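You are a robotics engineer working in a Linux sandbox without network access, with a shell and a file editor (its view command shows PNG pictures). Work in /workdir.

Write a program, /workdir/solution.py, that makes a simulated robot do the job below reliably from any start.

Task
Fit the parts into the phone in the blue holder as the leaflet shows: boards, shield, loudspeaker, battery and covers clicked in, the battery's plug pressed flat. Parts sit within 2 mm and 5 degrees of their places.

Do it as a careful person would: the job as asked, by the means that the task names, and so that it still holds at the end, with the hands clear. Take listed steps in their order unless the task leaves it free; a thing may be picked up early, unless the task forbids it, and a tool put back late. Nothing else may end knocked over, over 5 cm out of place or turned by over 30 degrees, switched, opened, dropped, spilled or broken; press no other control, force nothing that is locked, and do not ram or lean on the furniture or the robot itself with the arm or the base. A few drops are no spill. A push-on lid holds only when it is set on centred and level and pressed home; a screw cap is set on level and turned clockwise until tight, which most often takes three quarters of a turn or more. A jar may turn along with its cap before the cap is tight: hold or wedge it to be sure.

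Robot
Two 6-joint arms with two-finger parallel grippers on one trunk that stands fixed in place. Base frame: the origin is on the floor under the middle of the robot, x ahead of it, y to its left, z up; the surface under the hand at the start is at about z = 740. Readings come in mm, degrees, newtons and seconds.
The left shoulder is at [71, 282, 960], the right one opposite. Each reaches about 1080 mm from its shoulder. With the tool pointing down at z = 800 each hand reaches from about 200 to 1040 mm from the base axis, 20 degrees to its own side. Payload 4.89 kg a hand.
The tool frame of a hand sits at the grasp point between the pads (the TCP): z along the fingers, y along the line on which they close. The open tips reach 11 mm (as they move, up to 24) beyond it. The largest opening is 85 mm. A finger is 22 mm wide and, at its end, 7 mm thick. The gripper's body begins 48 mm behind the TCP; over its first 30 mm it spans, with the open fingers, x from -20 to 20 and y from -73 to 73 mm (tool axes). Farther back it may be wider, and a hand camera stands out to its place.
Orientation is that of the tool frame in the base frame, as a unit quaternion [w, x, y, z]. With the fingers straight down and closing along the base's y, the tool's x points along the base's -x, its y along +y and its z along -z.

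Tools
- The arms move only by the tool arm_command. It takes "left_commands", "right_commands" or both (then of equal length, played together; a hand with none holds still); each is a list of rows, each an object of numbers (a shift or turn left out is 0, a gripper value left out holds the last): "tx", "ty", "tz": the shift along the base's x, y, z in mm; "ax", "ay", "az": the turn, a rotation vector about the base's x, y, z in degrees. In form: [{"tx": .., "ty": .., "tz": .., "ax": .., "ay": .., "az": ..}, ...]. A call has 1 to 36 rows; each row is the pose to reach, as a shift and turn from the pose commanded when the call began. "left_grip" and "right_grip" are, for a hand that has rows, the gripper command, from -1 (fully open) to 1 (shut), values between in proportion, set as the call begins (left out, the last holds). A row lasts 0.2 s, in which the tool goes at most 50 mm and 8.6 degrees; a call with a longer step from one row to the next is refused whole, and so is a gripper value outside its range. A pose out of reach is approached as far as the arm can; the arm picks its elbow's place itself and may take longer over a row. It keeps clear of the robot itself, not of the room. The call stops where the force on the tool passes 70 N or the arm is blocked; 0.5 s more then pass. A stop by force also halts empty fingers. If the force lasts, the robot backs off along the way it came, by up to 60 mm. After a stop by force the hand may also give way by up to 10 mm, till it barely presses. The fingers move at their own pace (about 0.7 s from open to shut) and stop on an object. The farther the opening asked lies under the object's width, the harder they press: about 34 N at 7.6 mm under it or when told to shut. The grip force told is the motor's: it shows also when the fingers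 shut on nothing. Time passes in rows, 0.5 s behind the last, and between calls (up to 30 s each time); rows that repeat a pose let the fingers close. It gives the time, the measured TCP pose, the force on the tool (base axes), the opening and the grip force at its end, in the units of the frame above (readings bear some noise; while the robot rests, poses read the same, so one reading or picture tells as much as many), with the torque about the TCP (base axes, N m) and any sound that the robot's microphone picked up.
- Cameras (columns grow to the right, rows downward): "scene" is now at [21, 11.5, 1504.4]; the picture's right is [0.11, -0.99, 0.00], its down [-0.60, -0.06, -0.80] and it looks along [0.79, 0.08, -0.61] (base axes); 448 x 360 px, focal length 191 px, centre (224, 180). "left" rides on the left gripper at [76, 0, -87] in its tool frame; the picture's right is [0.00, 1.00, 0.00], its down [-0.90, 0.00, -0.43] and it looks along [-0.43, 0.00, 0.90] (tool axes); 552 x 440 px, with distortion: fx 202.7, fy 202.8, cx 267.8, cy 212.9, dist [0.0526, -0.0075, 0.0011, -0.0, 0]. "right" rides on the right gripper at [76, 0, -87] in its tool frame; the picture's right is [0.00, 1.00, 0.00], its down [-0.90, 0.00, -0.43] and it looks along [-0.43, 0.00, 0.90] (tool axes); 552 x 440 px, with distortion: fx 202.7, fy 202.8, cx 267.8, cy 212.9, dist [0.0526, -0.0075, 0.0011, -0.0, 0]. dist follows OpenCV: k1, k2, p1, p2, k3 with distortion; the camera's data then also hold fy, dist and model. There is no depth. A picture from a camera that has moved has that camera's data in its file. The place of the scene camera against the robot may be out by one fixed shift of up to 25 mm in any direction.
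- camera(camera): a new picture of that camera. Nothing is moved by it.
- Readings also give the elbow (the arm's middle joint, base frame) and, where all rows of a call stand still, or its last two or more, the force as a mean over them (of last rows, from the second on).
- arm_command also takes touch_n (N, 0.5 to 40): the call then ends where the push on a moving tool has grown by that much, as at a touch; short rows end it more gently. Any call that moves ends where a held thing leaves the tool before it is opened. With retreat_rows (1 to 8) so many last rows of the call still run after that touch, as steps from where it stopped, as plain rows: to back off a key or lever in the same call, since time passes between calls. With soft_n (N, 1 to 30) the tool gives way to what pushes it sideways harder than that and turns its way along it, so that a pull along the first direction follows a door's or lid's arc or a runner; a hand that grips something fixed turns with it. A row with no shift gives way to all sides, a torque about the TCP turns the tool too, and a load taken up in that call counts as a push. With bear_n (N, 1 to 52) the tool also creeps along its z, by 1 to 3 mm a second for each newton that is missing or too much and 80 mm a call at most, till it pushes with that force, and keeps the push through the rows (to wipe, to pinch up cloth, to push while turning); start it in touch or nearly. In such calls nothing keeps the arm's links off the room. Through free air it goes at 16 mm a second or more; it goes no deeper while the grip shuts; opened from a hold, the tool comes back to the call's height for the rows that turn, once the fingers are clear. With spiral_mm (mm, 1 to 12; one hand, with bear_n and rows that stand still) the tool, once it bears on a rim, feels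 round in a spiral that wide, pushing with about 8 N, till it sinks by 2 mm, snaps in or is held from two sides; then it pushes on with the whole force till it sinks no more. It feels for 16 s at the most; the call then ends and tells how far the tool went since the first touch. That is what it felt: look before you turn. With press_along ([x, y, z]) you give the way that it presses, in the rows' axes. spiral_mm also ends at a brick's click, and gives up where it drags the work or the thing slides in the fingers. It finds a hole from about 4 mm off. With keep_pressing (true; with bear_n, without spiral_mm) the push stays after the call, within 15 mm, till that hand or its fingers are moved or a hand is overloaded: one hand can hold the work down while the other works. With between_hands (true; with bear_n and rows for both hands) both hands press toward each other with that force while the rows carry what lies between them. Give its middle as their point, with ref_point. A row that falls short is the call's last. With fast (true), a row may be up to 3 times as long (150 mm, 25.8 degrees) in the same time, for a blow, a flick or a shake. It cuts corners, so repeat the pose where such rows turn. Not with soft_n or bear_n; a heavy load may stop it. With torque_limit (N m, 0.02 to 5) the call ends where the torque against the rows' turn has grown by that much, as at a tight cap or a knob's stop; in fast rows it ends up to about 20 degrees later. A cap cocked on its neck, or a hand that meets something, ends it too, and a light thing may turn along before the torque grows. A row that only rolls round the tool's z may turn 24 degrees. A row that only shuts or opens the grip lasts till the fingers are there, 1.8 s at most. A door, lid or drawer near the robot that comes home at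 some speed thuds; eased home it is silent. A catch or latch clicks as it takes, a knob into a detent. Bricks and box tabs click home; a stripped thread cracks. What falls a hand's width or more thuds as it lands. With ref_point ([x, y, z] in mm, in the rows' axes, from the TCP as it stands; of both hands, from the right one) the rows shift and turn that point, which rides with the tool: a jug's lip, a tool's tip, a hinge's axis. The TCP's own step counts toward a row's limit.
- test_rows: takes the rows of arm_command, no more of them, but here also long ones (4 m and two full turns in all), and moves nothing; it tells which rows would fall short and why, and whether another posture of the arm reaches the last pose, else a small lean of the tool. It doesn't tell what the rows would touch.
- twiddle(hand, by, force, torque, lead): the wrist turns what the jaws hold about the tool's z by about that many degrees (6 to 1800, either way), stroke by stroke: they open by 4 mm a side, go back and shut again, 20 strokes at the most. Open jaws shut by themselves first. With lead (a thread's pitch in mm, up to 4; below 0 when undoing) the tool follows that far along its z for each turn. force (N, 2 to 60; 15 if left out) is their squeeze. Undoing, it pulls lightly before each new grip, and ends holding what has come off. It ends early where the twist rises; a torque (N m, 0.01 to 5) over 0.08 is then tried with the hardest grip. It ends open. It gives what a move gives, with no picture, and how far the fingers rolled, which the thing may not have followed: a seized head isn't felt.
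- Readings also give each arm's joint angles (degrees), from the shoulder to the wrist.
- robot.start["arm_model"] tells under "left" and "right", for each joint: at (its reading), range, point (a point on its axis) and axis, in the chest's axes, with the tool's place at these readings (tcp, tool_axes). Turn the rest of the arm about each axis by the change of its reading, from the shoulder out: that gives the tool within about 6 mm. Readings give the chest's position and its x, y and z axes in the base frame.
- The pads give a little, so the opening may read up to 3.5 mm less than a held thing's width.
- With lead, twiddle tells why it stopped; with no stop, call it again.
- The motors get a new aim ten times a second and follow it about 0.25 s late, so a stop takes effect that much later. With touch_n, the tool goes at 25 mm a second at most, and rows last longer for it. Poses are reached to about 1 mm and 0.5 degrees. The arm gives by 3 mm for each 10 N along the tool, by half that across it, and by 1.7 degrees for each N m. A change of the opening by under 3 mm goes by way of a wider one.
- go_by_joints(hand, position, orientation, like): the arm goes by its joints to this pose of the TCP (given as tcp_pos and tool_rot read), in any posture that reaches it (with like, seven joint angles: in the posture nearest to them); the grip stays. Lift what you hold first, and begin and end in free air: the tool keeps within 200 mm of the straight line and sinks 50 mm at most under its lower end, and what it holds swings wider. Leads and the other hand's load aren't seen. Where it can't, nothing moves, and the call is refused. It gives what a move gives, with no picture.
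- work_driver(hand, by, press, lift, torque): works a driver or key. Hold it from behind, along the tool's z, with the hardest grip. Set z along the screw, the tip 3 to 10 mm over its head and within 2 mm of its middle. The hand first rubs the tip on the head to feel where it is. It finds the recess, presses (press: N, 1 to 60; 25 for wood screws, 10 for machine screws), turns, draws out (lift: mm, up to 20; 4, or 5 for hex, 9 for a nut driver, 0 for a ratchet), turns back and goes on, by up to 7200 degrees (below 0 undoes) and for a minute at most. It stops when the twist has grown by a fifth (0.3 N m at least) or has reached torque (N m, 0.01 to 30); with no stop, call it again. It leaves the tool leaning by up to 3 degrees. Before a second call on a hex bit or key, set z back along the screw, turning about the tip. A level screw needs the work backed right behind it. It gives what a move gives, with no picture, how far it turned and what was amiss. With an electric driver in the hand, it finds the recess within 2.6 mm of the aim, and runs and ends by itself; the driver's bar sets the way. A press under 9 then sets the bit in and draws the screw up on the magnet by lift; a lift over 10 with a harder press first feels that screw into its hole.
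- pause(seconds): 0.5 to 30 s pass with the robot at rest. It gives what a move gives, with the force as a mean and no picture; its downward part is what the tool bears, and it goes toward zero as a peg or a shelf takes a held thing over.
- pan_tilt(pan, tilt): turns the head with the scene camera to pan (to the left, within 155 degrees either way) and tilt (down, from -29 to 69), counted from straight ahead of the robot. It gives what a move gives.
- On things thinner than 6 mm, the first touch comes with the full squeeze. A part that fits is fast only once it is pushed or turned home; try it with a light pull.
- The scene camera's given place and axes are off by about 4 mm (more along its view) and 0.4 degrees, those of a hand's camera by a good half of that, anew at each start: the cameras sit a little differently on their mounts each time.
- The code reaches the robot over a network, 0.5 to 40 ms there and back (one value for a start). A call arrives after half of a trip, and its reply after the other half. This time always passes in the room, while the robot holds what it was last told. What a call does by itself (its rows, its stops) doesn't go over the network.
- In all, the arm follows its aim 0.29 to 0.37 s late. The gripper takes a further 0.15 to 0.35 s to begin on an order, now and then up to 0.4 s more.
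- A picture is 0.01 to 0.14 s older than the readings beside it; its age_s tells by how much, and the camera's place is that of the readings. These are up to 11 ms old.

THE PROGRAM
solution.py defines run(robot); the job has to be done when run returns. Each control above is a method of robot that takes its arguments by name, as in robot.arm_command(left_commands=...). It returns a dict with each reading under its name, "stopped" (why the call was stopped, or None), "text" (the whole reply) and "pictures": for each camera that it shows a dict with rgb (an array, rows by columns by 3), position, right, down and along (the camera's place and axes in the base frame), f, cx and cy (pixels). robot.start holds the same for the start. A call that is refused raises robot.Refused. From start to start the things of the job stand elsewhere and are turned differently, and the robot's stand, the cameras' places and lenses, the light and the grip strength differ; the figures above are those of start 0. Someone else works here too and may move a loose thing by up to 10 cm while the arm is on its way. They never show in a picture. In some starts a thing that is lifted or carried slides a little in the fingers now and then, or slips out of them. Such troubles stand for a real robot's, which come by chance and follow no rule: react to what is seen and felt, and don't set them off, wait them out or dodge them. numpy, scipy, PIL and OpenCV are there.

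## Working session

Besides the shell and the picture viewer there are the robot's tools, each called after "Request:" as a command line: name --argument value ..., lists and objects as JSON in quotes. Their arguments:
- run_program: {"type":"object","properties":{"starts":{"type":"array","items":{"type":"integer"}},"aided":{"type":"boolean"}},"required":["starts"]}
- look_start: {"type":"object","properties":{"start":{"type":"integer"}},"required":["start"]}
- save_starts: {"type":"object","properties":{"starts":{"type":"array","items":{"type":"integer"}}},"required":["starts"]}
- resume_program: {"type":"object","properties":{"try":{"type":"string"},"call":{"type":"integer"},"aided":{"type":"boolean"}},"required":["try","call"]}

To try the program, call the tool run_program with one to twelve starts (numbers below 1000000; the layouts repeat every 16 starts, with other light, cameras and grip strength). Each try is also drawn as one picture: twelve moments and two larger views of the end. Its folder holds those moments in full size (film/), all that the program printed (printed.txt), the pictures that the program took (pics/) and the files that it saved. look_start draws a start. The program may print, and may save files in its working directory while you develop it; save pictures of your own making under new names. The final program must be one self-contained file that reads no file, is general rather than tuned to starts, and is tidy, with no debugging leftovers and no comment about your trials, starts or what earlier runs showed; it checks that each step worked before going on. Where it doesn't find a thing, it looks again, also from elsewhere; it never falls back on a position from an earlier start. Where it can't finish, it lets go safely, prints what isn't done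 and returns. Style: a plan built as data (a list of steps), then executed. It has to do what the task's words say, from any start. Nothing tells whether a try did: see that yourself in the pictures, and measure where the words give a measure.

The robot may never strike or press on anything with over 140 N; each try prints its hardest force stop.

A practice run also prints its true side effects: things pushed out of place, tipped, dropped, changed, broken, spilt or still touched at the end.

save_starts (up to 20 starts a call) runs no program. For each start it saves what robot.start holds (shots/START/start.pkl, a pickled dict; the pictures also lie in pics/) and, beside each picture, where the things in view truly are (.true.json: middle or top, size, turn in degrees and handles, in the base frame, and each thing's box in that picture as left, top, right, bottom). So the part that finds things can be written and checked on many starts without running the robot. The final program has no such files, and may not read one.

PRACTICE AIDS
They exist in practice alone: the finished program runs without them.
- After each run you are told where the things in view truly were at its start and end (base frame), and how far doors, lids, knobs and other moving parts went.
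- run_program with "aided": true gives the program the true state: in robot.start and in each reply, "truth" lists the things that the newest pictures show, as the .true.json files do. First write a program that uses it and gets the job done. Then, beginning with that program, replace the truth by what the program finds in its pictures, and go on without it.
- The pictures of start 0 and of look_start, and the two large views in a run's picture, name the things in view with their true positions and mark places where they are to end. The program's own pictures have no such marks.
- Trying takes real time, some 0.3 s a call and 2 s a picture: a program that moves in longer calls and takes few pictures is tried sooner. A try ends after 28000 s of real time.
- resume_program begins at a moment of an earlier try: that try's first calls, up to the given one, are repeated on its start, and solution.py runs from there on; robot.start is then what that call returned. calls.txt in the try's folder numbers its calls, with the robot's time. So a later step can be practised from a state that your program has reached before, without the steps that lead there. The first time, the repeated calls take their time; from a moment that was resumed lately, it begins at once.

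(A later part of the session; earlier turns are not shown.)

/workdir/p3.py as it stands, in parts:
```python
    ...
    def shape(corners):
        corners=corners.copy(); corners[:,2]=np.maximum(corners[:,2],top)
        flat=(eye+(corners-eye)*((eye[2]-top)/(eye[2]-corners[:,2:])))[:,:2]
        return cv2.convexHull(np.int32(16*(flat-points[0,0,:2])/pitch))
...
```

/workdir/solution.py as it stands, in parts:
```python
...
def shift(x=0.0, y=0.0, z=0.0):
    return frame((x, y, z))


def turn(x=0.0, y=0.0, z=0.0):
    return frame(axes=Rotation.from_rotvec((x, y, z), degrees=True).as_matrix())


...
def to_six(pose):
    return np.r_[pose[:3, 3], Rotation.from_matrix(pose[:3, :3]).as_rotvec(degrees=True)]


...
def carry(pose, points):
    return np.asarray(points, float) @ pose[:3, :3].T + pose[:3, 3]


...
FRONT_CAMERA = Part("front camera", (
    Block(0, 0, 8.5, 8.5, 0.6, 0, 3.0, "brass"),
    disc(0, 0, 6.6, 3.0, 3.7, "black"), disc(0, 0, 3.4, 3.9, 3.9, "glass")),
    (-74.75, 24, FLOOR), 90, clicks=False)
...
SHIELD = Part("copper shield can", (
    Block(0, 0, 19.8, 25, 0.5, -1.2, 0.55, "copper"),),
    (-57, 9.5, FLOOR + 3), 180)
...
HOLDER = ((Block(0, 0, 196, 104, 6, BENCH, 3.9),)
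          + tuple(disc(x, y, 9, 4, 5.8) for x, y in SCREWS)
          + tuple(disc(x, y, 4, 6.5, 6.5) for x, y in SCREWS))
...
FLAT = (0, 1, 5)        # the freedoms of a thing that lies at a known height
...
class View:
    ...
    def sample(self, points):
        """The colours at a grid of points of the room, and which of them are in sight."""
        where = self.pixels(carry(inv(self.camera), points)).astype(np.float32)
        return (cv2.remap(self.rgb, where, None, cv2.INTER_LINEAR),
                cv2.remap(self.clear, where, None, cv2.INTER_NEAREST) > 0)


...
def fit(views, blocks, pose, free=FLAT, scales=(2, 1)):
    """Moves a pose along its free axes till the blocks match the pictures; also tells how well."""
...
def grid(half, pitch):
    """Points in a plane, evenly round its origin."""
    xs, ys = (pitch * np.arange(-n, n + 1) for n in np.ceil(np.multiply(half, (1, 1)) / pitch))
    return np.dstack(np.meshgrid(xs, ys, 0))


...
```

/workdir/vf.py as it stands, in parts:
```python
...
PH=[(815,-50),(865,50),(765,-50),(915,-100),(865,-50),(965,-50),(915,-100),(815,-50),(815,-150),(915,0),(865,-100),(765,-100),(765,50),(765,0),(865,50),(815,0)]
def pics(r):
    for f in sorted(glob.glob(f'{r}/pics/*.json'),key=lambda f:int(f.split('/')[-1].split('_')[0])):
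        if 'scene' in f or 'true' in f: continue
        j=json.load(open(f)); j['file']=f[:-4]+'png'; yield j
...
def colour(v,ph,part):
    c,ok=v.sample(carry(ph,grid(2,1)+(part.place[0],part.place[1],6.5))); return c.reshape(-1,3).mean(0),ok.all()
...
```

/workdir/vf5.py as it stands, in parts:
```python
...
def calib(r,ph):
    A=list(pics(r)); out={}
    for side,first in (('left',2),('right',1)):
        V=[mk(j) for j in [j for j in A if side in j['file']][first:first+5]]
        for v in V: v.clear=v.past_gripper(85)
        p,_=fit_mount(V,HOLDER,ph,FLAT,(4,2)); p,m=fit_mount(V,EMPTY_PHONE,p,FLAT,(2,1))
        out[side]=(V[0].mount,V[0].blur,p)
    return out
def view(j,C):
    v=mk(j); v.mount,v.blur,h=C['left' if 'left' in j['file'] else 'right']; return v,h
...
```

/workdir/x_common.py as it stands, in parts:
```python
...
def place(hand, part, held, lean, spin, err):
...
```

View /workdir/runs/049_start213/film.png

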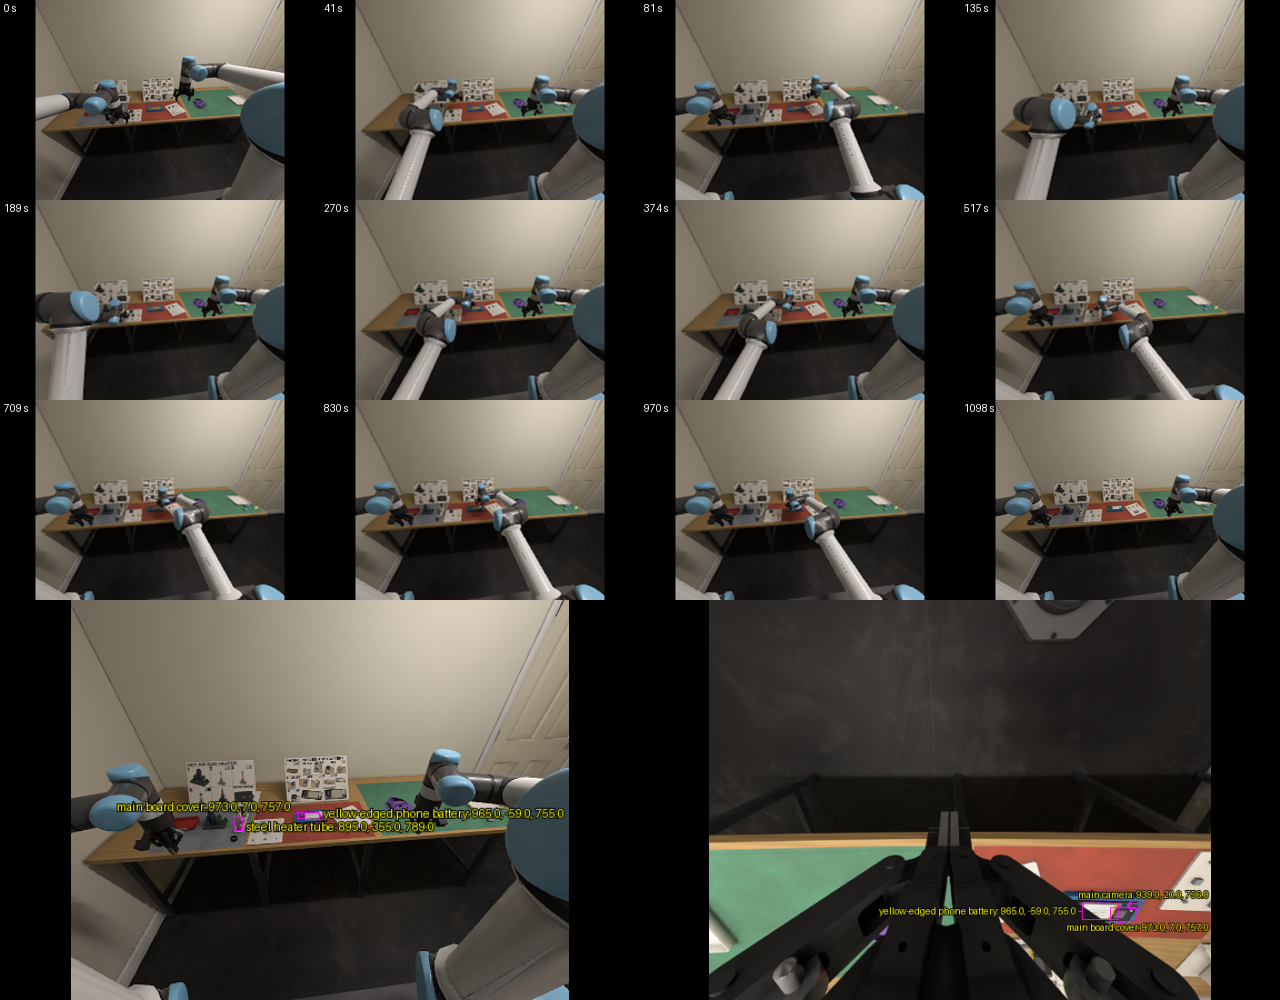

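View /workdir/pics/hidden.png

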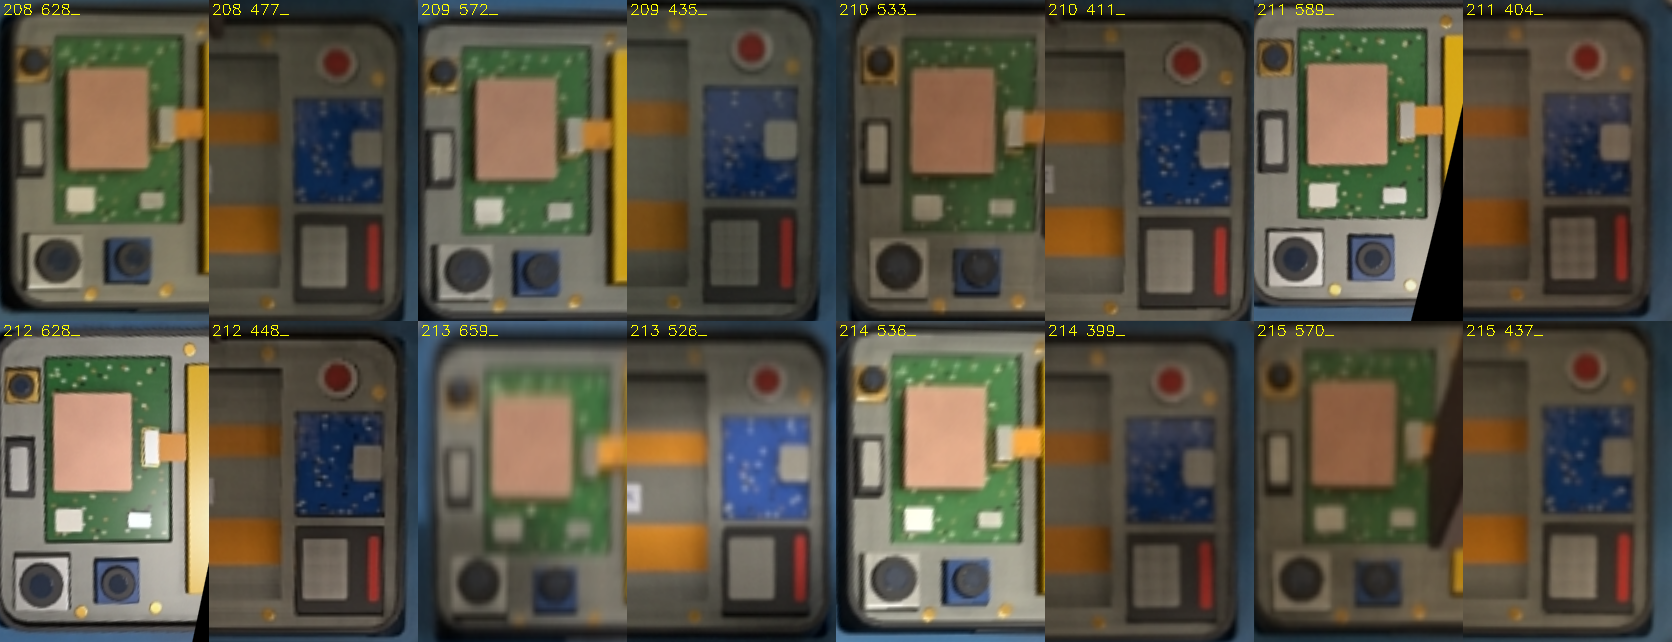

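```bash
cd /workdir && cat vf5.py && cat vf8.py && cat vf.py
```

```text
from vf import *
# measure the hidden parts in the last pictures that show them, cameras calibrated on the try's own first pictures
def calib(r,ph):
    A=list(pics(r)); out={}
    for side,first in (('left',2),('right',1)):
        V=[mk(j) for j in [j for j in A if side in j['file']][first:first+5]]
        for v in V: v.clear=v.past_gripper(85)
        p,_=fit_mount(V,HOLDER,ph,FLAT,(4,2)); p,m=fit_mount(V,EMPTY_PHONE,p,FLAT,(2,1))
        out[side]=(V[0].mount,V[0].blur,p)
    return out
def view(j,C):
    v=mk(j); v.mount,v.blur,h=C['left' if 'left' in j['file'] else 'right']; return v,h
if __name__=='__main__':
  for r in sorted(glob.glob(f'runs/{sys.argv[1]}_*')):
    s=int(r.split('start')[1]); ph=shift(*PH[s%16],750)@turn(z=-90); P=[j for j in pics(r) if j['position'][2]<930][::-1]
    C=calib(r,ph); out=[]
    cop=lambda c:c[0]>1.22*c[1] and c[0]>90
    for part,key,test in ((SHIELD,SHIELD,cop),(FRONT_CAMERA,SHIELD,cop),(EARPIECE,SHIELD,cop),(MAIN_BOARD,SHIELD,cop),(MOTOR,MOTOR,lambda c:c[0]>1.3*c[1])):
        res=[]
        blocks=part.blocks if part is not MAIN_BOARD else part.blocks[:1]+part.blocks[3:]
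        for j in P:
            if norm(np.array(j['position'][:2])+(70,0)-carry(ph,part.place)[:2])>110: continue
            v,h=view(j,C); c,ok=colour(v,h,key)
            if ok and test(c) and colour(v,h,part)[1]:
                h,m=fit([v],HOLDER,h,scales=(1,))
                p,m2=fit([v],blocks,h@shift(*part.place),FLAT if part.period else (0,1),(2,1) if part.clicks else (1,))
                res.append(to_six(inv(h@shift(*part.place))@p)[[0,1,5]])
                if len(res)>=7: break
        m=np.median(res,0); out.append(f"{part.name[:6]} {norm(m[:2]):.1f}mm {m[2]:+.1f}")
    print(s,*out,sep=' | ')
from vf5 import *
import pickle,os
cv2.setNumThreads(1)
def load(r):
    s=int(r.split('start')[1]); ph=shift(*PH[s%16],750)@turn(z=-90); C=calib(r,ph); A=list(pics(r)); ov=[]; cast={}
    for side,first in (('left',2),('right',1)):
        L=[j for j in A if side in j['file']]; vs=[]
        for j in L[first:first+10]:
            v,h=view(j,C); v.clear=v.past_gripper(85); vs.append(v)
        ends=carry(C[side][2],np.hstack([grid((14,34),2)+(x,0,4) for x in (-60,-48,64)]))
        cast[side]=np.median(np.vstack([c[k] for c,k in (v.sample(ends) for v in vs[:5])]),0)/GREY
        for v in vs[5:]: v.cast=cast[side]; ov.append(v)
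    return s,ph,C,cast,ov
if __name__=='__main__':
  for run in sys.argv[1:]:
    for r in sorted(glob.glob(f'runs/{run}_*')):
        s,ph,C,cast,ov=load(r); plane=shift(*ph[:3,3])@shift(-60,0,POST); o=[]
        for part in PARTS:
            f=[sc for sc,p in spot(ov,part,[plane],WORK_AREA,4,1.2) if outside(HOLDER[0],(inv(ph)@p)[:3,3])>0]+[-1]
            o.append(f"{f[0]*100:3.0f}/{f[1]*100:<3.0f}")
        print(s,*o,flush=True)
# rectified looks at the hidden parts in clean runs: the last picture in which each is seen before its cover is on
import sys,glob,json,cv2,numpy as np,importlib.util
from solution import *
PH=[(815,-50),(865,50),(765,-50),(915,-100),(865,-50),(965,-50),(915,-100),(815,-50),(815,-150),(915,0),(865,-100),(765,-100),(765,50),(765,0),(865,50),(815,0)]
def pics(r):
    for f in sorted(glob.glob(f'{r}/pics/*.json'),key=lambda f:int(f.split('/')[-1].split('_')[0])):
        if 'scene' in f or 'true' in f: continue
        j=json.load(open(f)); j['file']=f[:-4]+'png'; yield j
def mk(j):
    cam=frame(j['position'],Rotation.from_matrix(np.c_[j['right'],j['down'],j['along']]).as_matrix())
    return View(dict(j,rgb=cv2.imread(j['file'])[...,::-1]),cam@inv(MOUNT),50,MOUNT,1.0)
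def rect(v,ph,x,half=(26,40),k=4):
    p=grid(half,1/k)[::-1]+(x,0,6.5); return np.ascontiguousarray(v.sample(carry(ph,p))[0][...,::-1]).astype(np.uint8)
def colour(v,ph,part):
    c,ok=v.sample(carry(ph,grid(2,1)+(part.place[0],part.place[1],6.5))); return c.reshape(-1,3).mean(0),ok.all()
if __name__=='__main__':
    tiles=[]
    for r in sorted(glob.glob(f'runs/{sys.argv[1]}_*')):
        s=int(r.split('start')[1]); ph=shift(*PH[s%16],750)@turn(z=-90); P=[j for j in pics(r) if j['position'][2]<930][::-1]; row=[]
        for part,x,test in ((SHIELD,-57,lambda c:c[0]>1.22*c[1] and c[0]>90),(MOTOR,60,lambda c:c[0]>1.3*c[1])):
            im=np.zeros((321,209,3),np.uint8)
            for j in P:
                if norm(np.array(j['position'][:2])+(70,0)-carry(ph,part.place)[:2])>(150 if part is SHIELD else 125): continue
                v=mk(j); c,ok=colour(v,ph,part)
                if ok and test(c) and (part is MOTOR or colour(v,ph,FRONT_CAMERA)[1] and colour(v,ph,EARPIECE)[1]):
                    im=rect(v,ph,x); cv2.putText(im,f"{s} {j['file'].split('/')[-1][:4]}",(2,14),0,.5,(0,255,255),1); break
            row.append(im)
        tiles.append(np.hstack(row))
    while len(tiles)%4: tiles.append(tiles[0]*0)
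    cv2.imwrite('pics/hidden.png',np.vstack([np.hstack(tiles[i:i+4]) for i in range(0,len(tiles),4)]))
```

```bash
cd /workdir && cat > vf11.py <<'E'
from vf5 import *
r='runs/049_start213'; s=213; ph=shift(*PH[s%16],750)@turn(z=-90); C=calib(r,ph); part=FRONT_CAMERA; tiles=[]
for j in [j for j in pics(r) if j['position'][2]<930]:
    v,h=view(j,C); c,ok=colour(v,h,SHIELD)
    if ok and c[0]>1.22*c[1] and c[0]>90 and colour(v,h,part)[1]:
        d=norm(np.array(j['position'])-carry(ph,part.place))
        if d>175: continue
        h,m=fit([v],HOLDER,h,scales=(1,)); p,m2=fit([v],part.blocks,h@shift(*part.place),FLAT,(1,))
        n=j['file'].split('/')[-1]
        print(n,round(d),np.round(to_six(inv(h@shift(*part.place))@p)[[0,1,5]],1),round(m2,2))
        g=grid((11,11),1/9)[::-1]+(part.place[0],part.place[1],6.2)
        im=np.ascontiguousarray(v.sample(carry(h,g))[0][...,::-1]).astype(np.uint8); cv2.putText(im,n[:5],(2,14),0,.5,(0,255,255),1)
        c0=im.shape[0]//2; k=int(4.25*9); cv2.rectangle(im,(c0-k,c0-k),(c0+k,c0+k),(255,0,255),1); tiles.append(im)
tiles=tiles[-16:]
while len(tiles)%8: tiles.append(tiles[0]*0)
cv2.imwrite('pics/front213.png',np.vstack([np.hstack(tiles[i:i+8]) for i in range(0,len(tiles),8)]))
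E
python3 vf11.py; grep -nE "open\(|truth|import os|pickle|imwrite|start ?[0-9]" solution.py; cmp solution.py runs/049_start215/solution.py && cmp solution.py runs/048_start200/solution.py && echo unchanged
```

```text
311_left.png 160 [  1.   -1.  -16.1] 0.45
323_left.png 147 [-0.1 -0.7  0.6] 0.67
337_left.png 167 [-0.3 -1.4 -4.7] 0.41
624_right.png 147 [-0.3 -1.1 -1. ] 0.43
635_right.png 165 [-0.8 -1.9  3.5] 0.45
unchanged
```

View /workdir/pics/front213.png

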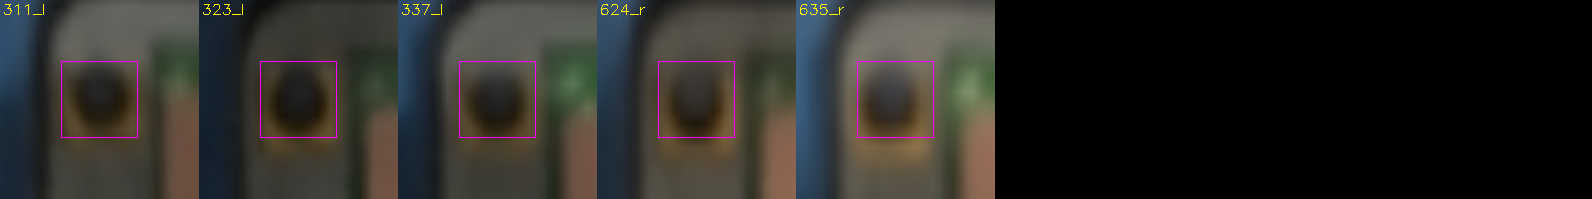

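```bash
cd /workdir && cat > vf12.py <<'E'
from vf5 import *
r='runs/049_start213'; s=213; ph=shift(*PH[s%16],750)@turn(z=-90); C=calib(r,ph); part=FRONT_CAMERA; tiles=[]
for j in [j for j in pics(r) if j['position'][2]<930]:
    v,h=view(j,C); n=j['file'].split('/')[-1]
    d=norm(np.array(j['position'])-carry(ph,part.place))
    if d>150: continue
    h,m=fit([v],HOLDER,h,scales=(1,)); p,m2=fit([v],part.blocks,h@shift(*part.place),FLAT,(1,))
    print(n,round(d),colour(v,h,part)[1],np.round(to_six(inv(h@shift(*part.place))@p)[[0,1,5]],1),round(m2,2), np.round(carry(inv(h@shift(*part.place)),j['position'])))
    g=grid((11,11),1/9)[::-1]+(part.place[0],part.place[1],6.0)
    im=np.ascontiguousarray(v.sample(carry(h,g))[0][...,::-1]).astype(np.uint8); cv2.putText(im,n[:5],(2,14),0,.5,(0,255,255),1)
    c0=im.shape[0]//2; k=int(4.25*9); cv2.rectangle(im,(c0-k,c0-k),(c0+k,c0+k),(255,0,255),1); tiles.append(im)
tiles=tiles[-32:]
while len(tiles)%8: tiles.append(tiles[0]*0)
cv2.imwrite('pics/front213b.png',np.vstack([np.hstack(tiles[i:i+8]) for i in range(0,len(tiles),8)]))
E
python3 vf12.py
```

```text
020_left.png 142 True [-0.  -0.5  0.9] 0.74 [-39. -80. 110.]
052_right.png 148 True [ 0.1 -0.4  1.1] 0.68 [ 36. -85. 115.]
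099_left.png 133 True [-0.  -0.5  2.3] 0.67 [   1. -111.   73.]
299_left.png 148 True [-0.3  2.3 -9.5] 0.57 [  16. -124.   78.]
323_left.png 147 True [-0.1 -0.7  0.6] 0.67 [  -0. -114.   92.]
624_right.png 147 True [-0.3 -1.1 -1. ] 0.43 [  -0. -126.   75.]
```

```bash
cd /workdir && cat > vf13.py <<'E'
from vf import *
r='runs/048_start207'; T=[]
for j in pics(r):
    n=int(j['file'].split('/')[-1].split('_')[0])
    if n>470 and norm(np.array(j['position'][:2])+(70,0)-(702,-234))<110:
        im=cv2.imread(j['file']); cv2.putText(im,j['file'].split('/')[-1],(4,20),0,.7,(0,255,255),2); T.append(cv2.resize(im,None,fx=.75,fy=.75)); print(n,np.round(j['position']))
T=T[:8]
while len(T)%4: T.append(T[0]*0)
cv2.imwrite('pics/bat207.png',np.vstack([np.hstack(T[i:i+4]) for i in range(0,len(T),4)]))
E
python3 vf13.py
```

```text
479 [ 722. -240.  889.]
528 [ 628. -162.  885.]
530 [ 629. -234.  879.]
542 [ 631. -163.  884.]
545 [ 629. -234.  880.]
557 [ 609. -236.  862.]
```

Request:
run_program --starts '[3216,4817,5218,6419,7220,8021,9622,10423,11224,12025,13626,14427]'

```text
start 3216: the program ran to its end; ended at 889 s after 577 calls; force stops 0; side effects: none; picture: runs/050_start3216/film.png
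truly, at the start (base frame, mm): main camera middle [699.0, 189.0, 755.0], turned -93.0 degrees; wide camera middle [768.0, 240.0, 755.0], turned -107.0 degrees; front camera middle [690.0, 131.0, 754.0], turned -95.0 degrees; earpiece middle [709.0, 250.0, 754.0], turned -104.0 degrees; main board middle [759.0, 183.0, 754.0], turned -96.0 degrees; copper shield can middle [749.0, 122.0, 752.0], turned -103.0 degrees; charging board middle [870.0, -320.0, 754.0], turned -98.0 degrees; loudspeaker box middle [883.0, -267.0, 754.0], turned -109.0 degrees; yellow-edged phone battery middle [777.0, -280.0, 754.0], turned -101.0 degrees; main board cover middle [834.0, 197.0, 752.0], turned -102.0 degrees; white antenna cover middle [857.0, -377.0, 752.0], turned -99.0 degrees; steel heater tube middle [745.0, 355.0, 789.0], turned -90.0 degrees; knurled ring nut middle [670.0, 365.0, 747.0], turned -90.0 degrees; new heater middle [805.0, 355.0, 782.0], turned -90.0 degrees; small parts board middle [770.0, 177.0, 746.0], turned -99.0 degrees; heater stand middle [805.0, 355.0, 753.0], turned -90.0 degrees
truly, at the end (base frame, mm): main camera middle [789.0, 20.0, 756.0], turned -90.0 degrees; wide camera middle [789.0, 1.0, 756.0], turned -90.0 degrees; charging board middle [820.0, -116.0, 755.0], turned -90.0 degrees; loudspeaker box middle [793.0, -116.0, 756.0], turned -89.0 degrees; yellow-edged phone battery middle [815.0, -59.0, 755.0], turned -90.0 degrees; main board cover middle [823.0, 7.0, 757.0], turned -91.0 degrees; white antenna cover middle [827.0, -116.0, 757.0], turned -90.0 degrees; knurled ring nut middle [670.0, 365.0, 747.0], turned -90.0 degrees; steel heater tube middle [745.0, 355.0, 789.0], turned -90.0 degrees; new heater middle [805.0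, 355.0, 782.0], turned -90.0 degrees; heater stand middle [805.0, 355.0, 753.0], turned -90.0 degrees; burnt heater middle [865.0, 355.0, 782.0], turned -90.0 degrees; battery parts board middle [826.0, -310.0, 746.0], turned -103.0 degrees; purple cloth middle [835.0, -628.0, 761.0], its own corners [[761.0, -582.0, 747.0], [826.0, -646.0, 740.0], [792.0, -677.0, 758.0], [861.0, -537.0, 742.0]], 24% lying open; small parts board middle [770.0, 177.0, 746.0], turned -99.0 degrees; red scrap tray middle [815.0, 675.0, 754.0], turned -87.0 degrees
truly, parts that move: battery ribbon plug turns from 0 (shut) to 70 (open) degrees: 45 at the start, -2 to 45 on the way, -2 at the end
All parts are fitted and the plug is flat.

start 4817: the program ran to its end; ended at 933 s after 571 calls; force stops 0; side effects: none; picture: runs/050_start4817/film.png
truly, at the start (base frame, mm): main camera middle [735.0, 256.0, 755.0], turned -79.0 degrees; wide camera middle [789.0, 324.0, 755.0], turned -93.0 degrees; front camera middle [741.0, 198.0, 754.0], turned -81.0 degrees; earpiece middle [729.0, 318.0, 754.0], turned -90.0 degrees; main board middle [795.0, 266.0, 754.0], turned -82.0 degrees; copper shield can middle [801.0, 204.0, 752.0], turned -89.0 degrees; charging board middle [822.0, -160.0, 754.0], turned -92.0 degrees; loudspeaker box middle [828.0, -106.0, 754.0], turned -103.0 degrees; yellow-edged phone battery middle [724.0, -131.0, 754.0], turned -95.0 degrees; main board cover middle [864.0, 299.0, 752.0], turned -88.0 degrees; white antenna cover middle [815.0, -218.0, 752.0], turned -93.0 degrees; steel heater tube middle [795.0, 455.0, 789.0], turned -90.0 degrees; knurled ring nut middle [720.0, 465.0, 747.0], turned -90.0 degrees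; new heater middle [855.0, 455.0, 782.0], turned -90.0 degrees; battery parts board middle [777.0, -155.0, 746.0], turned -97.0 degrees; heater stand middle [855.0, 455.0, 753.0], turned -90.0 degrees
truly, at the end (base frame, mm): main camera middle [839.0, 120.0, 756.0], turned -90.0 degrees; wide camera middle [840.0, 101.0, 756.0], turned -91.0 degrees; charging board middle [870.0, -16.0, 755.0], turned -90.0 degrees; loudspeaker box middle [843.0, -16.0, 756.0], turned -91.0 degrees; yellow-edged phone battery middle [865.0, 41.0, 755.0], turned -90.0 degrees; main board cover middle [873.0, 107.0, 757.0], turned -90.0 degrees; white antenna cover middle [877.0, -16.0, 757.0], turned -90.0 degrees; knurled ring nut middle [720.0, 465.0, 747.0], turned -90.0 degrees; steel heater tube middle [795.0, 455.0, 789.0], turned -90.0 degrees; heater stand middle [855.0, 455.0, 753.0], turned -90.0 degrees; small parts board middle [807.0, 263.0, 746.0], turned -85.0 degrees; purple cloth middle [885.0, -528.0, 761.0], its own corners [[811.0, -482.0, 747.0], [876.0, -546.0, 740.0], [842.0, -577.0, 758.0], [911.0, -437.0, 742.0]], 24% lying open; battery parts board middle [777.0, -155.0, 746.0], turned -97.0 degrees
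truly, parts that move: battery ribbon plug turns from 0 (shut) to 70 (open) degrees: 45 at the start, -2 to 45 on the way, -2 at the end
All parts are fitted and the plug is flat.

start 5218: the program ran to its end; ended at 1044 s after 667 calls; force stops 0; side effects: none; picture: runs/050_start5218/film.png
truly, at the start (base frame, mm): main camera middle [669.0, 146.0, 755.0], turned -58.0 degrees; wide camera middle [695.0, 229.0, 755.0], turned -72.0 degrees; front camera middle [695.0, 95.0, 754.0], turned -60.0 degrees; earpiece middle [641.0, 202.0, 754.0], turned -69.0 degrees; main board middle [721.0, 177.0, 754.0], turned -61.0 degrees; copper shield can middle [748.0, 121.0, 752.0], turned -68.0 degrees; charging board middle [825.0, -257.0, 754.0], turned -73.0 degrees; loudspeaker box middle [814.0, -204.0, 754.0], turned -84.0 degrees; yellow-edged phone battery middle [724.0, -261.0, 754.0], turned -76.0 degrees; main board cover middle [774.0, 232.0, 752.0], turned -67.0 degrees; white antenna cover middle [838.0, -314.0, 752.0], turned -74.0 degrees; knurled ring nut middle [620.0, 365.0, 747.0], turned -90.0 degrees; steel heater tube middle [695.0, 355.0, 789.0], turned -90.0 degrees; new heater middle [755.0, 355.0, 782.0], turned -90.0 degrees; heater stand middle [755.0, 355.0, 753.0], turned -90.0 degrees; small parts board middle [733.0, 179.0, 746.0], turned -64.0 degrees
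truly, at the end (base frame, mm): main camera middle [739.0, 20.0, 756.0], turned -90.0 degrees; wide camera middle [740.0, 1.0, 756.0], turned -90.0 degrees; charging board middle [770.0, -116.0, 755.0], turned -90.0 degrees; loudspeaker box middle [743.0, -116.0, 756.0], turned -90.0 degrees; yellow-edged phone battery middle [765.0, -59.0, 755.0], turned -90.0 degrees; main board cover middle [773.0, 7.0, 757.0], turned -90.0 degrees; white antenna cover middle [777.0, -116.0, 757.0], turned -91.0 degrees; knurled ring nut middle [620.0, 365.0, 747.0], turned -90.0 degrees; steel heater tube middle [695.0, 355.0, 789.0], turned -90.0 degrees; new heater middle [755.0, 355.0, 782.0], turned -90.0 degrees; heater stand middle [755.0, 355.0, 753.0], turned -90.0 degrees; burnt heater middle [815.0, 355.0, 782.0], turned -90.0 degrees; purple cloth middle [785.0, -628.0, 761.0], its own corners [[711.0, -582.0, 747.0], [776.0, -646.0, 740.0], [742.0, -677.0, 758.0], [811.0, -537.0, 742.0]], 24% lying open; battery parts board middle [782.0, -267.0, 746.0], turned -78.0 degrees; red scrap tray middle [765.0, 675.0, 754.0], turned -87.0 degrees; small parts board middle [733.0, 179.0, 746.0], turned -64.0 degrees
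truly, parts that move: battery ribbon plug turns from 0 (shut) to 70 (open) degrees: 45 at the start, -2 to 45 on the way, -1.9 at the end
The white antenna cover: it left the fingers. Looking again.
All parts are fitted and the plug is flat.

start 6419: the program ran to its end; ended at 898 s after 548 calls; force stops 0; side effects: none; picture: runs/050_start6419/film.png
truly, at the start (base frame, mm): main camera middle [753.0, 134.0, 755.0], turned -83.0 degrees; wide camera middle [812.0, 198.0, 755.0], turned -97.0 degrees; front camera middle [755.0, 76.0, 754.0], turned -85.0 degrees; earpiece middle [752.0, 196.0, 754.0], turned -94.0 degrees; main board middle [813.0, 140.0, 754.0], turned -86.0 degrees; copper shield can middle [815.0, 78.0, 752.0], turned -93.0 degrees; charging board middle [971.0, -359.0, 754.0], turned -85.0 degrees; loudspeaker box middle [971.0, -304.0, 754.0], turned -96.0 degrees; yellow-edged phone battery middle [871.0, -340.0, 754.0], turned -88.0 degrees; main board cover middle [885.0, 167.0, 752.0], turned -92.0 degrees; white antenna cover middle [970.0, -417.0, 752.0], turned -86.0 degrees; knurled ring nut middle [770.0, 315.0, 747.0], turned -90.0 degrees; steel heater tube middle [845.0, 305.0, 789.0], turned -90.0 degrees; battery parts board middle [926.0, -358.0, 746.0], turned -90.0 degrees; new heater middle [905.0, 305.0, 782.0], turned -90.0 degrees; small parts board middle [825.0, 136.0, 746.0], turned -89.0 degrees
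truly, at the end (base frame, mm): main camera middle [889.0, -30.0, 756.0], turned -90.0 degrees; wide camera middle [889.0, -49.0, 756.0], turned -90.0 degrees; charging board middle [920.0, -166.0, 755.0], turned -90.0 degrees; loudspeaker box middle [893.0, -166.0, 756.0], turned -90.0 degrees; yellow-edged phone battery middle [915.0, -109.0, 755.0], turned -90.0 degrees; main board cover middle [923.0, -43.0, 757.0], turned -90.0 degrees; white antenna cover middle [927.0, -166.0, 757.0], turned -90.0 degrees; steel heater tube middle [845.0, 305.0, 789.0], turned -90.0 degrees
truly, parts that move: battery ribbon plug turns from 0 (shut) to 70 (open) degrees: 45 at the start, -2 to 45 on the way, -2 at the end
All parts are fitted and the plug is flat.

start 7220: the program ran to its end; ended at 995 s after 633 calls; force stops 0; side effects: none; picture: runs/050_start7220/film.png
truly, at the start (base frame, mm): main camera middle [729.0, 196.0, 755.0], turned -92.0 degrees; wide camera middle [796.0, 249.0, 755.0], turned -106.0 degrees; front camera middle [721.0, 138.0, 754.0], turned -94.0 degrees; earpiece middle [737.0, 257.0, 754.0], turned -103.0 degrees; main board middle [789.0, 191.0, 754.0], turned -95.0 degrees; copper shield can middle [780.0, 130.0, 752.0], turned -102.0 degrees; charging board middle [906.0, -270.0, 754.0], turned -78.0 degrees; loudspeaker box middle [899.0, -215.0, 754.0], turned -89.0 degrees; yellow-edged phone battery middle [804.0, -265.0, 754.0], turned -81.0 degrees; main board cover middle [863.0, 207.0, 752.0], turned -101.0 degrees; white antenna cover middle [913.0, -327.0, 752.0], turned -79.0 degrees; knurled ring nut middle [720.0, 365.0, 747.0], turned -90.0 degrees; steel heater tube middle [795.0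, 355.0, 789.0], turned -90.0 degrees; small parts board middle [800.0, 186.0, 746.0], turned -98.0 degrees; new heater middle [855.0, 355.0, 782.0], turned -90.0 degrees; heater stand middle [855.0, 355.0, 753.0], turned -90.0 degrees
truly, at the end (base frame, mm): main camera middle [839.0, 20.0, 756.0], turned -90.0 degrees; wide camera middle [839.0, 1.0, 756.0], turned -91.0 degrees; charging board middle [870.0, -116.0, 755.0], turned -89.0 degrees; loudspeaker box middle [843.0, -116.0, 756.0], turned -89.0 degrees; yellow-edged phone battery middle [865.0, -59.0, 755.0], turned -90.0 degrees; main board cover middle [873.0, 7.0, 757.0], turned -90.0 degrees; white antenna cover middle [877.0, -116.0, 757.0], turned -90.0 degrees; knurled ring nut middle [720.0, 365.0, 747.0], turned -90.0 degrees; steel heater tube middle [795.0, 355.0, 789.0], turned -90.0 degrees; new heater middle [855.0, 355.0, 782.0], turned -90.0 degrees; heater stand middle [855.0, 355.0, 753.0], turned -90.0 degrees; battery parts board middle [861.0, -276.0, 746.0], turned -83.0 degrees; burnt heater middle [915.0, 355.0, 782.0], turned -90.0 degrees; small parts board middle [800.0, 186.0, 746.0], turned -98.0 degrees
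truly, parts that move: battery ribbon plug turns from 0 (shut) to 70 (open) degrees: 45 at the start, -2 to 45 on the way, -2 at the end
All parts are fitted and the plug is flat.

start 8021: the program ran to its end; ended at 995 s after 624 calls; force stops 0; side effects: none; picture: runs/050_start8021/film.png
truly, at the start (base frame, mm): main camera middle [798.0, 200.0, 755.0], turned -84.0 degrees; wide camera middle [858.0, 262.0, 755.0], turned -98.0 degrees; front camera middle [798.0, 142.0, 754.0], turned -86.0 degrees; earpiece middle [798.0, 262.0, 754.0], turned -95.0 degrees; main board middle [858.0, 204.0, 754.0], turned -87.0 degrees; copper shield can middle [858.0, 142.0, 752.0], turned -94.0 degrees; charging board middle [975.0, -271.0, 754.0], turned -64.0 degrees; loudspeaker box middle [955.0, -220.0, 754.0], turned -75.0 degrees; yellow-edged phone battery middle [875.0, -291.0, 754.0], turned -67.0 degrees; main board cover middle [930.0, 229.0, 752.0], turned -93.0 degrees; white antenna cover middle [996.0, -326.0, 752.0], turned -65.0 degrees; knurled ring nut middle [820.0, 365.0, 747.0], turned -90.0 degrees; steel heater tube middle [895.0, 355.0, 789.0], turned -90.0 degrees; battery parts board middle [933.0, -288.0, 746.0], turned -69.0 degrees; small parts board middle [870.0, 200.0, 746.0], turned -90.0 degrees; new heater middle [955.0, 355.0, 782.0], turned -90.0 degrees
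truly, at the end (base frame, mm): main camera middle [939.0, 20.0, 756.0], turned -90.0 degrees; wide camera middle [939.0, 1.0, 756.0], turned -90.0 degrees; charging board middle [970.0, -116.0, 755.0], turned -89.0 degrees; loudspeaker box middle [943.0, -116.0, 756.0], turned -90.0 degrees; yellow-edged phone battery middle [965.0, -59.0, 755.0], turned -90.0 degrees; main board cover middle [973.0, 7.0, 757.0], turned -90.0 degrees; white antenna cover middle [977.0, -116.0, 757.0], turned -90.0 degrees; steel heater tube middle [895.0, 355.0, 789.0], turned -90.0 degrees
truly, parts that move: battery ribbon plug turns from 0 (shut) to 70 (open) degrees: 45 at the start, -2 to 45 on the way, -2 at the end
All parts are fitted and the plug is flat.

start 9622: the program ran to its end; ended at 992 s after 627 calls; force stops 0; side effects: none; picture: runs/050_start9622/film.png
truly, at the start (base frame, mm): main camera middle [788.0, 123.0, 755.0], turned -90.0 degrees; wide camera middle [854.0, 178.0, 755.0], turned -104.0 degrees; front camera middle [781.0, 66.0, 754.0], turned -92.0 degrees; earpiece middle [794.0, 185.0, 754.0], turned -101.0 degrees; main board middle [848.0, 121.0, 754.0], turned -93.0 degrees; copper shield can middle [841.0, 59.0, 752.0], turned -100.0 degrees; charging board middle [978.0, -315.0, 754.0], turned -73.0 degrees; loudspeaker box middle [967.0, -261.0, 754.0], turned -84.0 degrees; yellow-edged phone battery middle [877.0, -318.0, 754.0], turned -76.0 degrees; main board cover middle [922.0, 139.0, 752.0], turned -99.0 degrees; white antenna cover middle [990.0, -372.0, 752.0], turned -74.0 degrees; knurled ring nut middle [770.0, 315.0, 747.0], turned -90.0 degrees; steel heater tube middle [845.0, 305.0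, 789.0], turned -90.0 degrees; small parts board middle [859.0, 115.0, 746.0], turned -96.0 degrees; empty phone frame middle [915.0, -100.0, 754.0], turned -90.0 degrees; battery parts board middle [934.0, -324.0, 746.0], turned -78.0 degrees
truly, at the end (base frame, mm): main camera middle [889.0, -30.0, 756.0], turned -90.0 degrees; wide camera middle [890.0, -49.0, 756.0], turned -89.0 degrees; charging board middle [920.0, -166.0, 755.0], turned -90.0 degrees; loudspeaker box middle [893.0, -166.0, 756.0], turned -90.0 degrees; yellow-edged phone battery middle [915.0, -109.0, 755.0], turned -90.0 degrees; main board cover middle [923.0, -43.0, 757.0], turned -90.0 degrees; white antenna cover middle [927.0, -166.0, 757.0], turned -90.0 degrees; knurled ring nut middle [770.0, 315.0, 747.0], turned -90.0 degrees; steel heater tube middle [845.0, 305.0, 789.0], turned -90.0 degrees; new heater middle [905.0, 305.0, 782.0], turned -90.0 degrees
truly, parts that move: battery ribbon plug turns from 0 (shut) to 70 (open) degrees: 45 at the start, -2 to 45 on the way, -2 at the end
The front camera: it is not in the fingers. Looking again.
All parts are fitted and the plug is flat.

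start 10423: the program ran to its end; ended at 915 s after 587 calls; force stops 0; side effects: none; picture: runs/050_start10423/film.png
truly, at the start (base frame, mm): main camera middle [666.0, 171.0, 755.0], turned -69.0 degrees; wide camera middle [708.0, 246.0, 755.0], turned -83.0 degrees; front camera middle [681.0, 115.0, 754.0], turned -71.0 degrees; earpiece middle [650.0, 231.0, 754.0], turned -80.0 degrees; vibration motor middle [807.0, 156.0, 754.0], turned -75.0 degrees; main board middle [723.0, 190.0, 754.0], turned -72.0 degrees; copper shield can middle [739.0, 130.0, 752.0], turned -79.0 degrees; charging board middle [809.0, -263.0, 754.0], turned -91.0 degrees; loudspeaker box middle [815.0, -208.0, 754.0], turned -102.0 degrees; yellow-edged phone battery middle [711.0, -234.0, 754.0], turned -94.0 degrees; main board cover middle [786.0, 234.0, 752.0], turned -78.0 degrees; white antenna cover middle [803.0, -320.0, 752.0], turned -92.0 degrees; battery ribbon plug middle [723.0, -187.0, 761.0], turned to 45.0 degrees (shut 0.0, open 70.0); steel heater tube middle [745.0, 355.0, 789.0], turned -90.0 degrees; knurled ring nut middle [670.0, 365.0, 747.0], turned -90.0 degrees; battery parts board middle [764.0, -258.0, 746.0], turned -96.0 degrees
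truly, at the end (base frame, mm): main camera middle [788.0, 20.0, 756.0], turned -89.0 degrees; wide camera middle [788.0, 1.0, 756.0], turned -90.0 degrees; charging board middle [820.0, -116.0, 755.0], turned -91.0 degrees; loudspeaker box middle [793.0, -116.0, 756.0], turned -90.0 degrees; yellow-edged phone battery middle [815.0, -59.0, 755.0], turned -90.0 degrees; main board cover middle [823.0, 7.0, 757.0], turned -90.0 degrees; white antenna cover middle [827.0, -116.0, 757.0], turned -90.0 degrees; knurled ring nut middle [670.0, 365.0, 747.0], turned -90.0 degrees; steel heater tube middle [745.0, 355.0, 789.0], turned -90.0 degrees; new heater middle [805.0, 355.0, 782.0], turned -90.0 degrees; heater stand middle [805.0, 355.0, 753.0], turned -90.0 degrees; battery parts board middle [764.0, -258.0, 746.0], turned -96.0 degrees; burnt heater middle [865.0, 355.0, 782.0], turned -90.0 degrees; small parts board middle [736.0, 189.0, 746.0], turned -75.0 degrees; purple cloth middle [835.0, -628.0, 761.0], its own corners [[761.0, -582.0, 747.0], [826.0, -646.0, 740.0], [792.0, -677.0, 758.0], [861.0, -537.0, 742.0]], 24% lying open; red scrap tray middle [815.0, 675.0, 754.0], turned -87.0 degrees
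truly, parts that move: battery ribbon plug turns from 0 (shut) to 70 (open) degrees: 45 at the start, -2 to 45 on the way, -2 at the end
All parts are fitted and the plug is flat.

start 11224: the program ran to its end; ended at 1063 s after 690 calls; force stops 0; side effects: none; picture: runs/050_start11224/film.png
truly, at the start (base frame, mm): main camera middle [654.0, 57.0, 755.0], turned -75.0 degrees; wide camera middle [704.0, 128.0, 755.0], turned -89.0 degrees; front camera middle [662.0, 0.0, 754.0], turned -77.0 degrees; earpiece middle [645.0, 119.0, 754.0], turned -86.0 degrees; main board middle [713.0, 70.0, 754.0], turned -78.0 degrees; copper shield can middle [722.0, 9.0, 752.0], turned -85.0 degrees; charging board middle [786.0, -392.0, 754.0], turned -92.0 degrees; loudspeaker box middle [793.0, -338.0, 754.0], turned -103.0 degrees; yellow-edged phone battery middle [689.0, -362.0, 754.0], turned -95.0 degrees; main board cover middle [780.0, 107.0, 752.0], turned -84.0 degrees; white antenna cover middle [779.0, -450.0, 752.0], turned -93.0 degrees; steel heater tube middle [745.0, 255.0, 789.0], turned -90.0 degrees; knurled ring nut middle [670.0, 265.0, 747.0], turned -90.0 degrees; new heater middle [805.0, 255.0, 782.0], turned -90.0 degrees; heater stand middle [805.0, 255.0, 753.0], turned -90.0 degrees; burnt heater middle [865.0, 255.0, 782.0], turned -90.0 degrees
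truly, at the end (base frame, mm): main camera middle [789.0, -80.0, 756.0], turned -90.0 degrees; wide camera middle [790.0, -99.0, 756.0], turned -90.0 degrees; charging board middle [820.0, -216.0, 755.0], turned -90.0 degrees; loudspeaker box middle [793.0, -216.0, 756.0], turned -90.0 degrees; yellow-edged phone battery middle [815.0, -159.0, 755.0], turned -90.0 degrees; main board cover middle [823.0, -93.0, 757.0], turned -90.0 degrees; white antenna cover middle [827.0, -216.0, 757.0], turned -94.0 degrees; battery parts board middle [741.0, -387.0, 746.0], turned -97.0 degrees; knurled ring nut middle [670.0, 265.0, 747.0], turned -90.0 degrees; steel heater tube middle [745.0, 255.0, 789.0], turned -90.0 degrees; new heater middle [805.0, 255.0, 782.0], turned -90.0 degrees; red scrap tray middle [815.0, 575.0, 754.0], turned -87.0 degrees; heater stand middle [805.0, 255.0, 753.0], turned -90.0 degrees; burnt heater middle [865.0, 255.0, 782.0], turned -90.0 degrees
truly, parts that move: battery ribbon plug turns from 0 (shut) to 70 (open) degrees: 45 at the start, -2 to 45 on the way, -2 at the end
The main board: it left the fingers. Looking again.
All parts are fitted and the plug is flat.

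start 12025: the program ran to its end; ended at 879 s after 561 calls; force stops 0; side effects: none; picture: runs/050_start12025/film.png
truly, at the start (base frame, mm): main camera middle [786.0, 235.0, 755.0], turned -74.0 degrees; wide camera middle [835.0, 306.0, 755.0], turned -88.0 degrees; earpiece middle [776.0, 296.0, 754.0], turned -85.0 degrees; main board middle [845.0, 249.0, 754.0], turned -77.0 degrees; copper shield can middle [856.0, 188.0, 752.0], turned -84.0 degrees; charging board middle [924.0, -224.0, 754.0], turned -72.0 degrees; loudspeaker box middle [911.0, -171.0, 754.0], turned -83.0 degrees; yellow-edged phone battery middle [823.0, -230.0, 754.0], turned -75.0 degrees; main board cover middle [911.0, 287.0, 752.0], turned -83.0 degrees; white antenna cover middle [938.0, -281.0, 752.0], turned -73.0 degrees
truly, at the end (base frame, mm): main camera middle [890.0, 70.0, 756.0], turned -90.0 degrees; wide camera middle [890.0, 51.0, 756.0], turned -90.0 degrees; charging board middle [920.0, -66.0, 755.0], turned -90.0 degrees; loudspeaker box middle [893.0, -66.0, 756.0], turned -90.0 degrees; yellow-edged phone battery middle [915.0, -9.0, 755.0], turned -90.0 degrees; main board cover middle [923.0, 57.0, 757.0], turned -90.0 degrees; white antenna cover middle [927.0, -66.0, 757.0], turned -90.0 degrees; knurled ring nut middle [770.0, 415.0, 747.0], turned -90.0 degrees; steel heater tube middle [845.0, 405.0, 789.0], turned -90.0 degrees; new heater middle [905.0, 405.0, 782.0], turned -90.0 degrees; heater stand middle [905.0, 405.0, 753.0], turned -90.0 degrees; small parts board middle [857.0, 247.0, 746.0], turned -80.0 degrees
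truly, parts that move: battery ribbon plug turns from 0 (shut) to 70 (open) degrees: 45 at the start, -2 to 45 on the way, -2 at the end
All parts are fitted and the plug is flat.

start 13626: the program ran to its end; ended at 919 s after 589 calls; force stops 0; side effects: none; picture: runs/050_start13626/film.png
truly, at the start (base frame, mm): main camera middle [769.0, 143.0, 755.0], turned -86.0 degrees; wide camera middle [831.0, 203.0, 755.0], turned -100.0 degrees; front camera middle [768.0, 85.0, 754.0], turned -88.0 degrees; earpiece middle [771.0, 205.0, 754.0], turned -97.0 degrees; vibration motor middle [900.0, 89.0, 754.0], turned -92.0 degrees; main board middle [829.0, 145.0, 754.0], turned -89.0 degrees; copper shield can middle [828.0, 83.0, 752.0], turned -96.0 degrees; charging board middle [861.0, -338.0, 754.0], turned -74.0 degrees; loudspeaker box middle [850.0, -284.0, 754.0], turned -85.0 degrees; yellow-edged phone battery middle [759.0, -339.0, 754.0], turned -77.0 degrees; main board cover middle [902.0, 169.0, 752.0], turned -95.0 degrees; white antenna cover middle [872.0, -395.0, 752.0], turned -75.0 degrees; steel heater tube middle [795.0, 305.0, 789.0], turned -90.0 degrees; battery parts board middle [816.0, -347.0, 746.0], turned -79.0 degrees; knurled ring nut middle [720.0, 315.0, 747.0], turned -90.0 degrees; new heater middle [855.0, 305.0, 782.0], turned -90.0 degrees
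truly, at the end (base frame, mm): main camera middle [838.0, -29.0, 756.0], turned -90.0 degrees; wide camera middle [838.0, -49.0, 756.0], turned -90.0 degrees; charging board middle [870.0, -166.0, 755.0], turned -90.0 degrees; loudspeaker box middle [843.0, -166.0, 756.0], turned -91.0 degrees; yellow-edged phone battery middle [865.0, -109.0, 755.0], turned -90.0 degrees; main board cover middle [873.0, -43.0, 757.0], turned -90.0 degrees; white antenna cover middle [877.0, -166.0, 757.0], turned -90.0 degrees; knurled ring nut middle [720.0, 315.0, 747.0], turned -90.0 degrees; steel heater tube middle [795.0, 305.0, 789.0], turned -90.0 degrees; battery parts board middle [816.0, -347.0, 746.0], turned -79.0 degrees; new heater middle [855.0, 305.0, 782.0], turned -90.0 degrees; heater stand middle [855.0, 305.0, 753.0], turned -90.0 degrees; red scrap tray middle [865.0, 625.0, 754.0], turned -87.0 degrees
truly, parts that move: battery ribbon plug turns from 0 (shut) to 70 (open) degrees: 45 at the start, -2 to 45 on the way, -2 at the end
All parts are fitted and the plug is flat.

start 14427: the program ran to its end; ended at 924 s after 589 calls; force stops 0; side effects: none; picture: runs/050_start14427/film.png
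truly, at the start (base frame, mm): main camera middle [660.0, 156.0, 755.0], turned -90.0 degrees; wide camera middle [726.0, 212.0, 755.0], turned -104.0 degrees; front camera middle [654.0, 99.0, 754.0], turned -92.0 degrees; earpiece middle [666.0, 218.0, 754.0], turned -101.0 degrees; vibration motor middle [786.0, 93.0, 754.0], turned -96.0 degrees; main board middle [720.0, 154.0, 754.0], turned -93.0 degrees; copper shield can middle [714.0, 93.0, 752.0], turned -100.0 degrees; charging board middle [772.0, -348.0, 754.0], turned -65.0 degrees; loudspeaker box middle [753.0, -296.0, 754.0], turned -76.0 degrees; yellow-edged phone battery middle [672.0, -365.0, 754.0], turned -68.0 degrees; main board cover middle [794.0, 173.0, 752.0], turned -99.0 degrees; white antenna cover middle [792.0, -402.0, 752.0], turned -66.0 degrees; steel heater tube middle [695.0, 305.0, 789.0], turned -90.0 degrees; new heater middle [755.0, 305.0, 782.0], turned -90.0 degrees; burnt heater middle [815.0, 305.0, 782.0], turned -90.0 degrees; small parts board middle [732.0, 149.0, 746.0], turned -96.0 degrees
truly, at the end (base frame, mm): main camera middle [739.0, -31.0, 756.0], turned -89.0 degrees; wide camera middle [739.0, -50.0, 756.0], turned -90.0 degrees; charging board middle [770.0, -167.0, 755.0], turned -90.0 degrees; loudspeaker box middle [743.0, -167.0, 756.0], turned -90.0 degrees; yellow-edged phone battery middle [765.0, -110.0, 755.0], turned -90.0 degrees; main board cover middle [773.0, -44.0, 757.0], turned -90.0 degrees; white antenna cover middle [777.0, -166.0, 757.0], turned -90.0 degrees; knurled ring nut middle [620.0, 315.0, 747.0], turned -90.0 degrees; steel heater tube middle [695.0, 305.0, 789.0], turned -90.0 degrees; battery parts board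 middle [730.0, -363.0, 746.0], turned -70.0 degrees; new heater middle [755.0, 305.0, 782.0], turned -90.0 degrees; heater stand middle [755.0, 305.0, 753.0], turned -90.0 degrees; burnt heater middle [815.0, 305.0, 782.0], turned -90.0 degrees; red scrap tray middle [765.0, 625.0, 754.0], turned -87.0 degrees; purple cloth middle [785.0, -678.0, 761.0], its own corners [[711.0, -632.0, 747.0], [776.0, -696.0, 740.0], [742.0, -727.0, 758.0], [811.0, -587.0, 742.0]], 24% lying open; small parts board middle [732.0, 149.0, 746.0], turned -96.0 degrees
truly, parts that move: battery ribbon plug turns from 0 (shut) to 70 (open) degrees: 45 at the start, -2 to 45 on the way, -2 at the end
All parts are fitted and the plug is flat.
```

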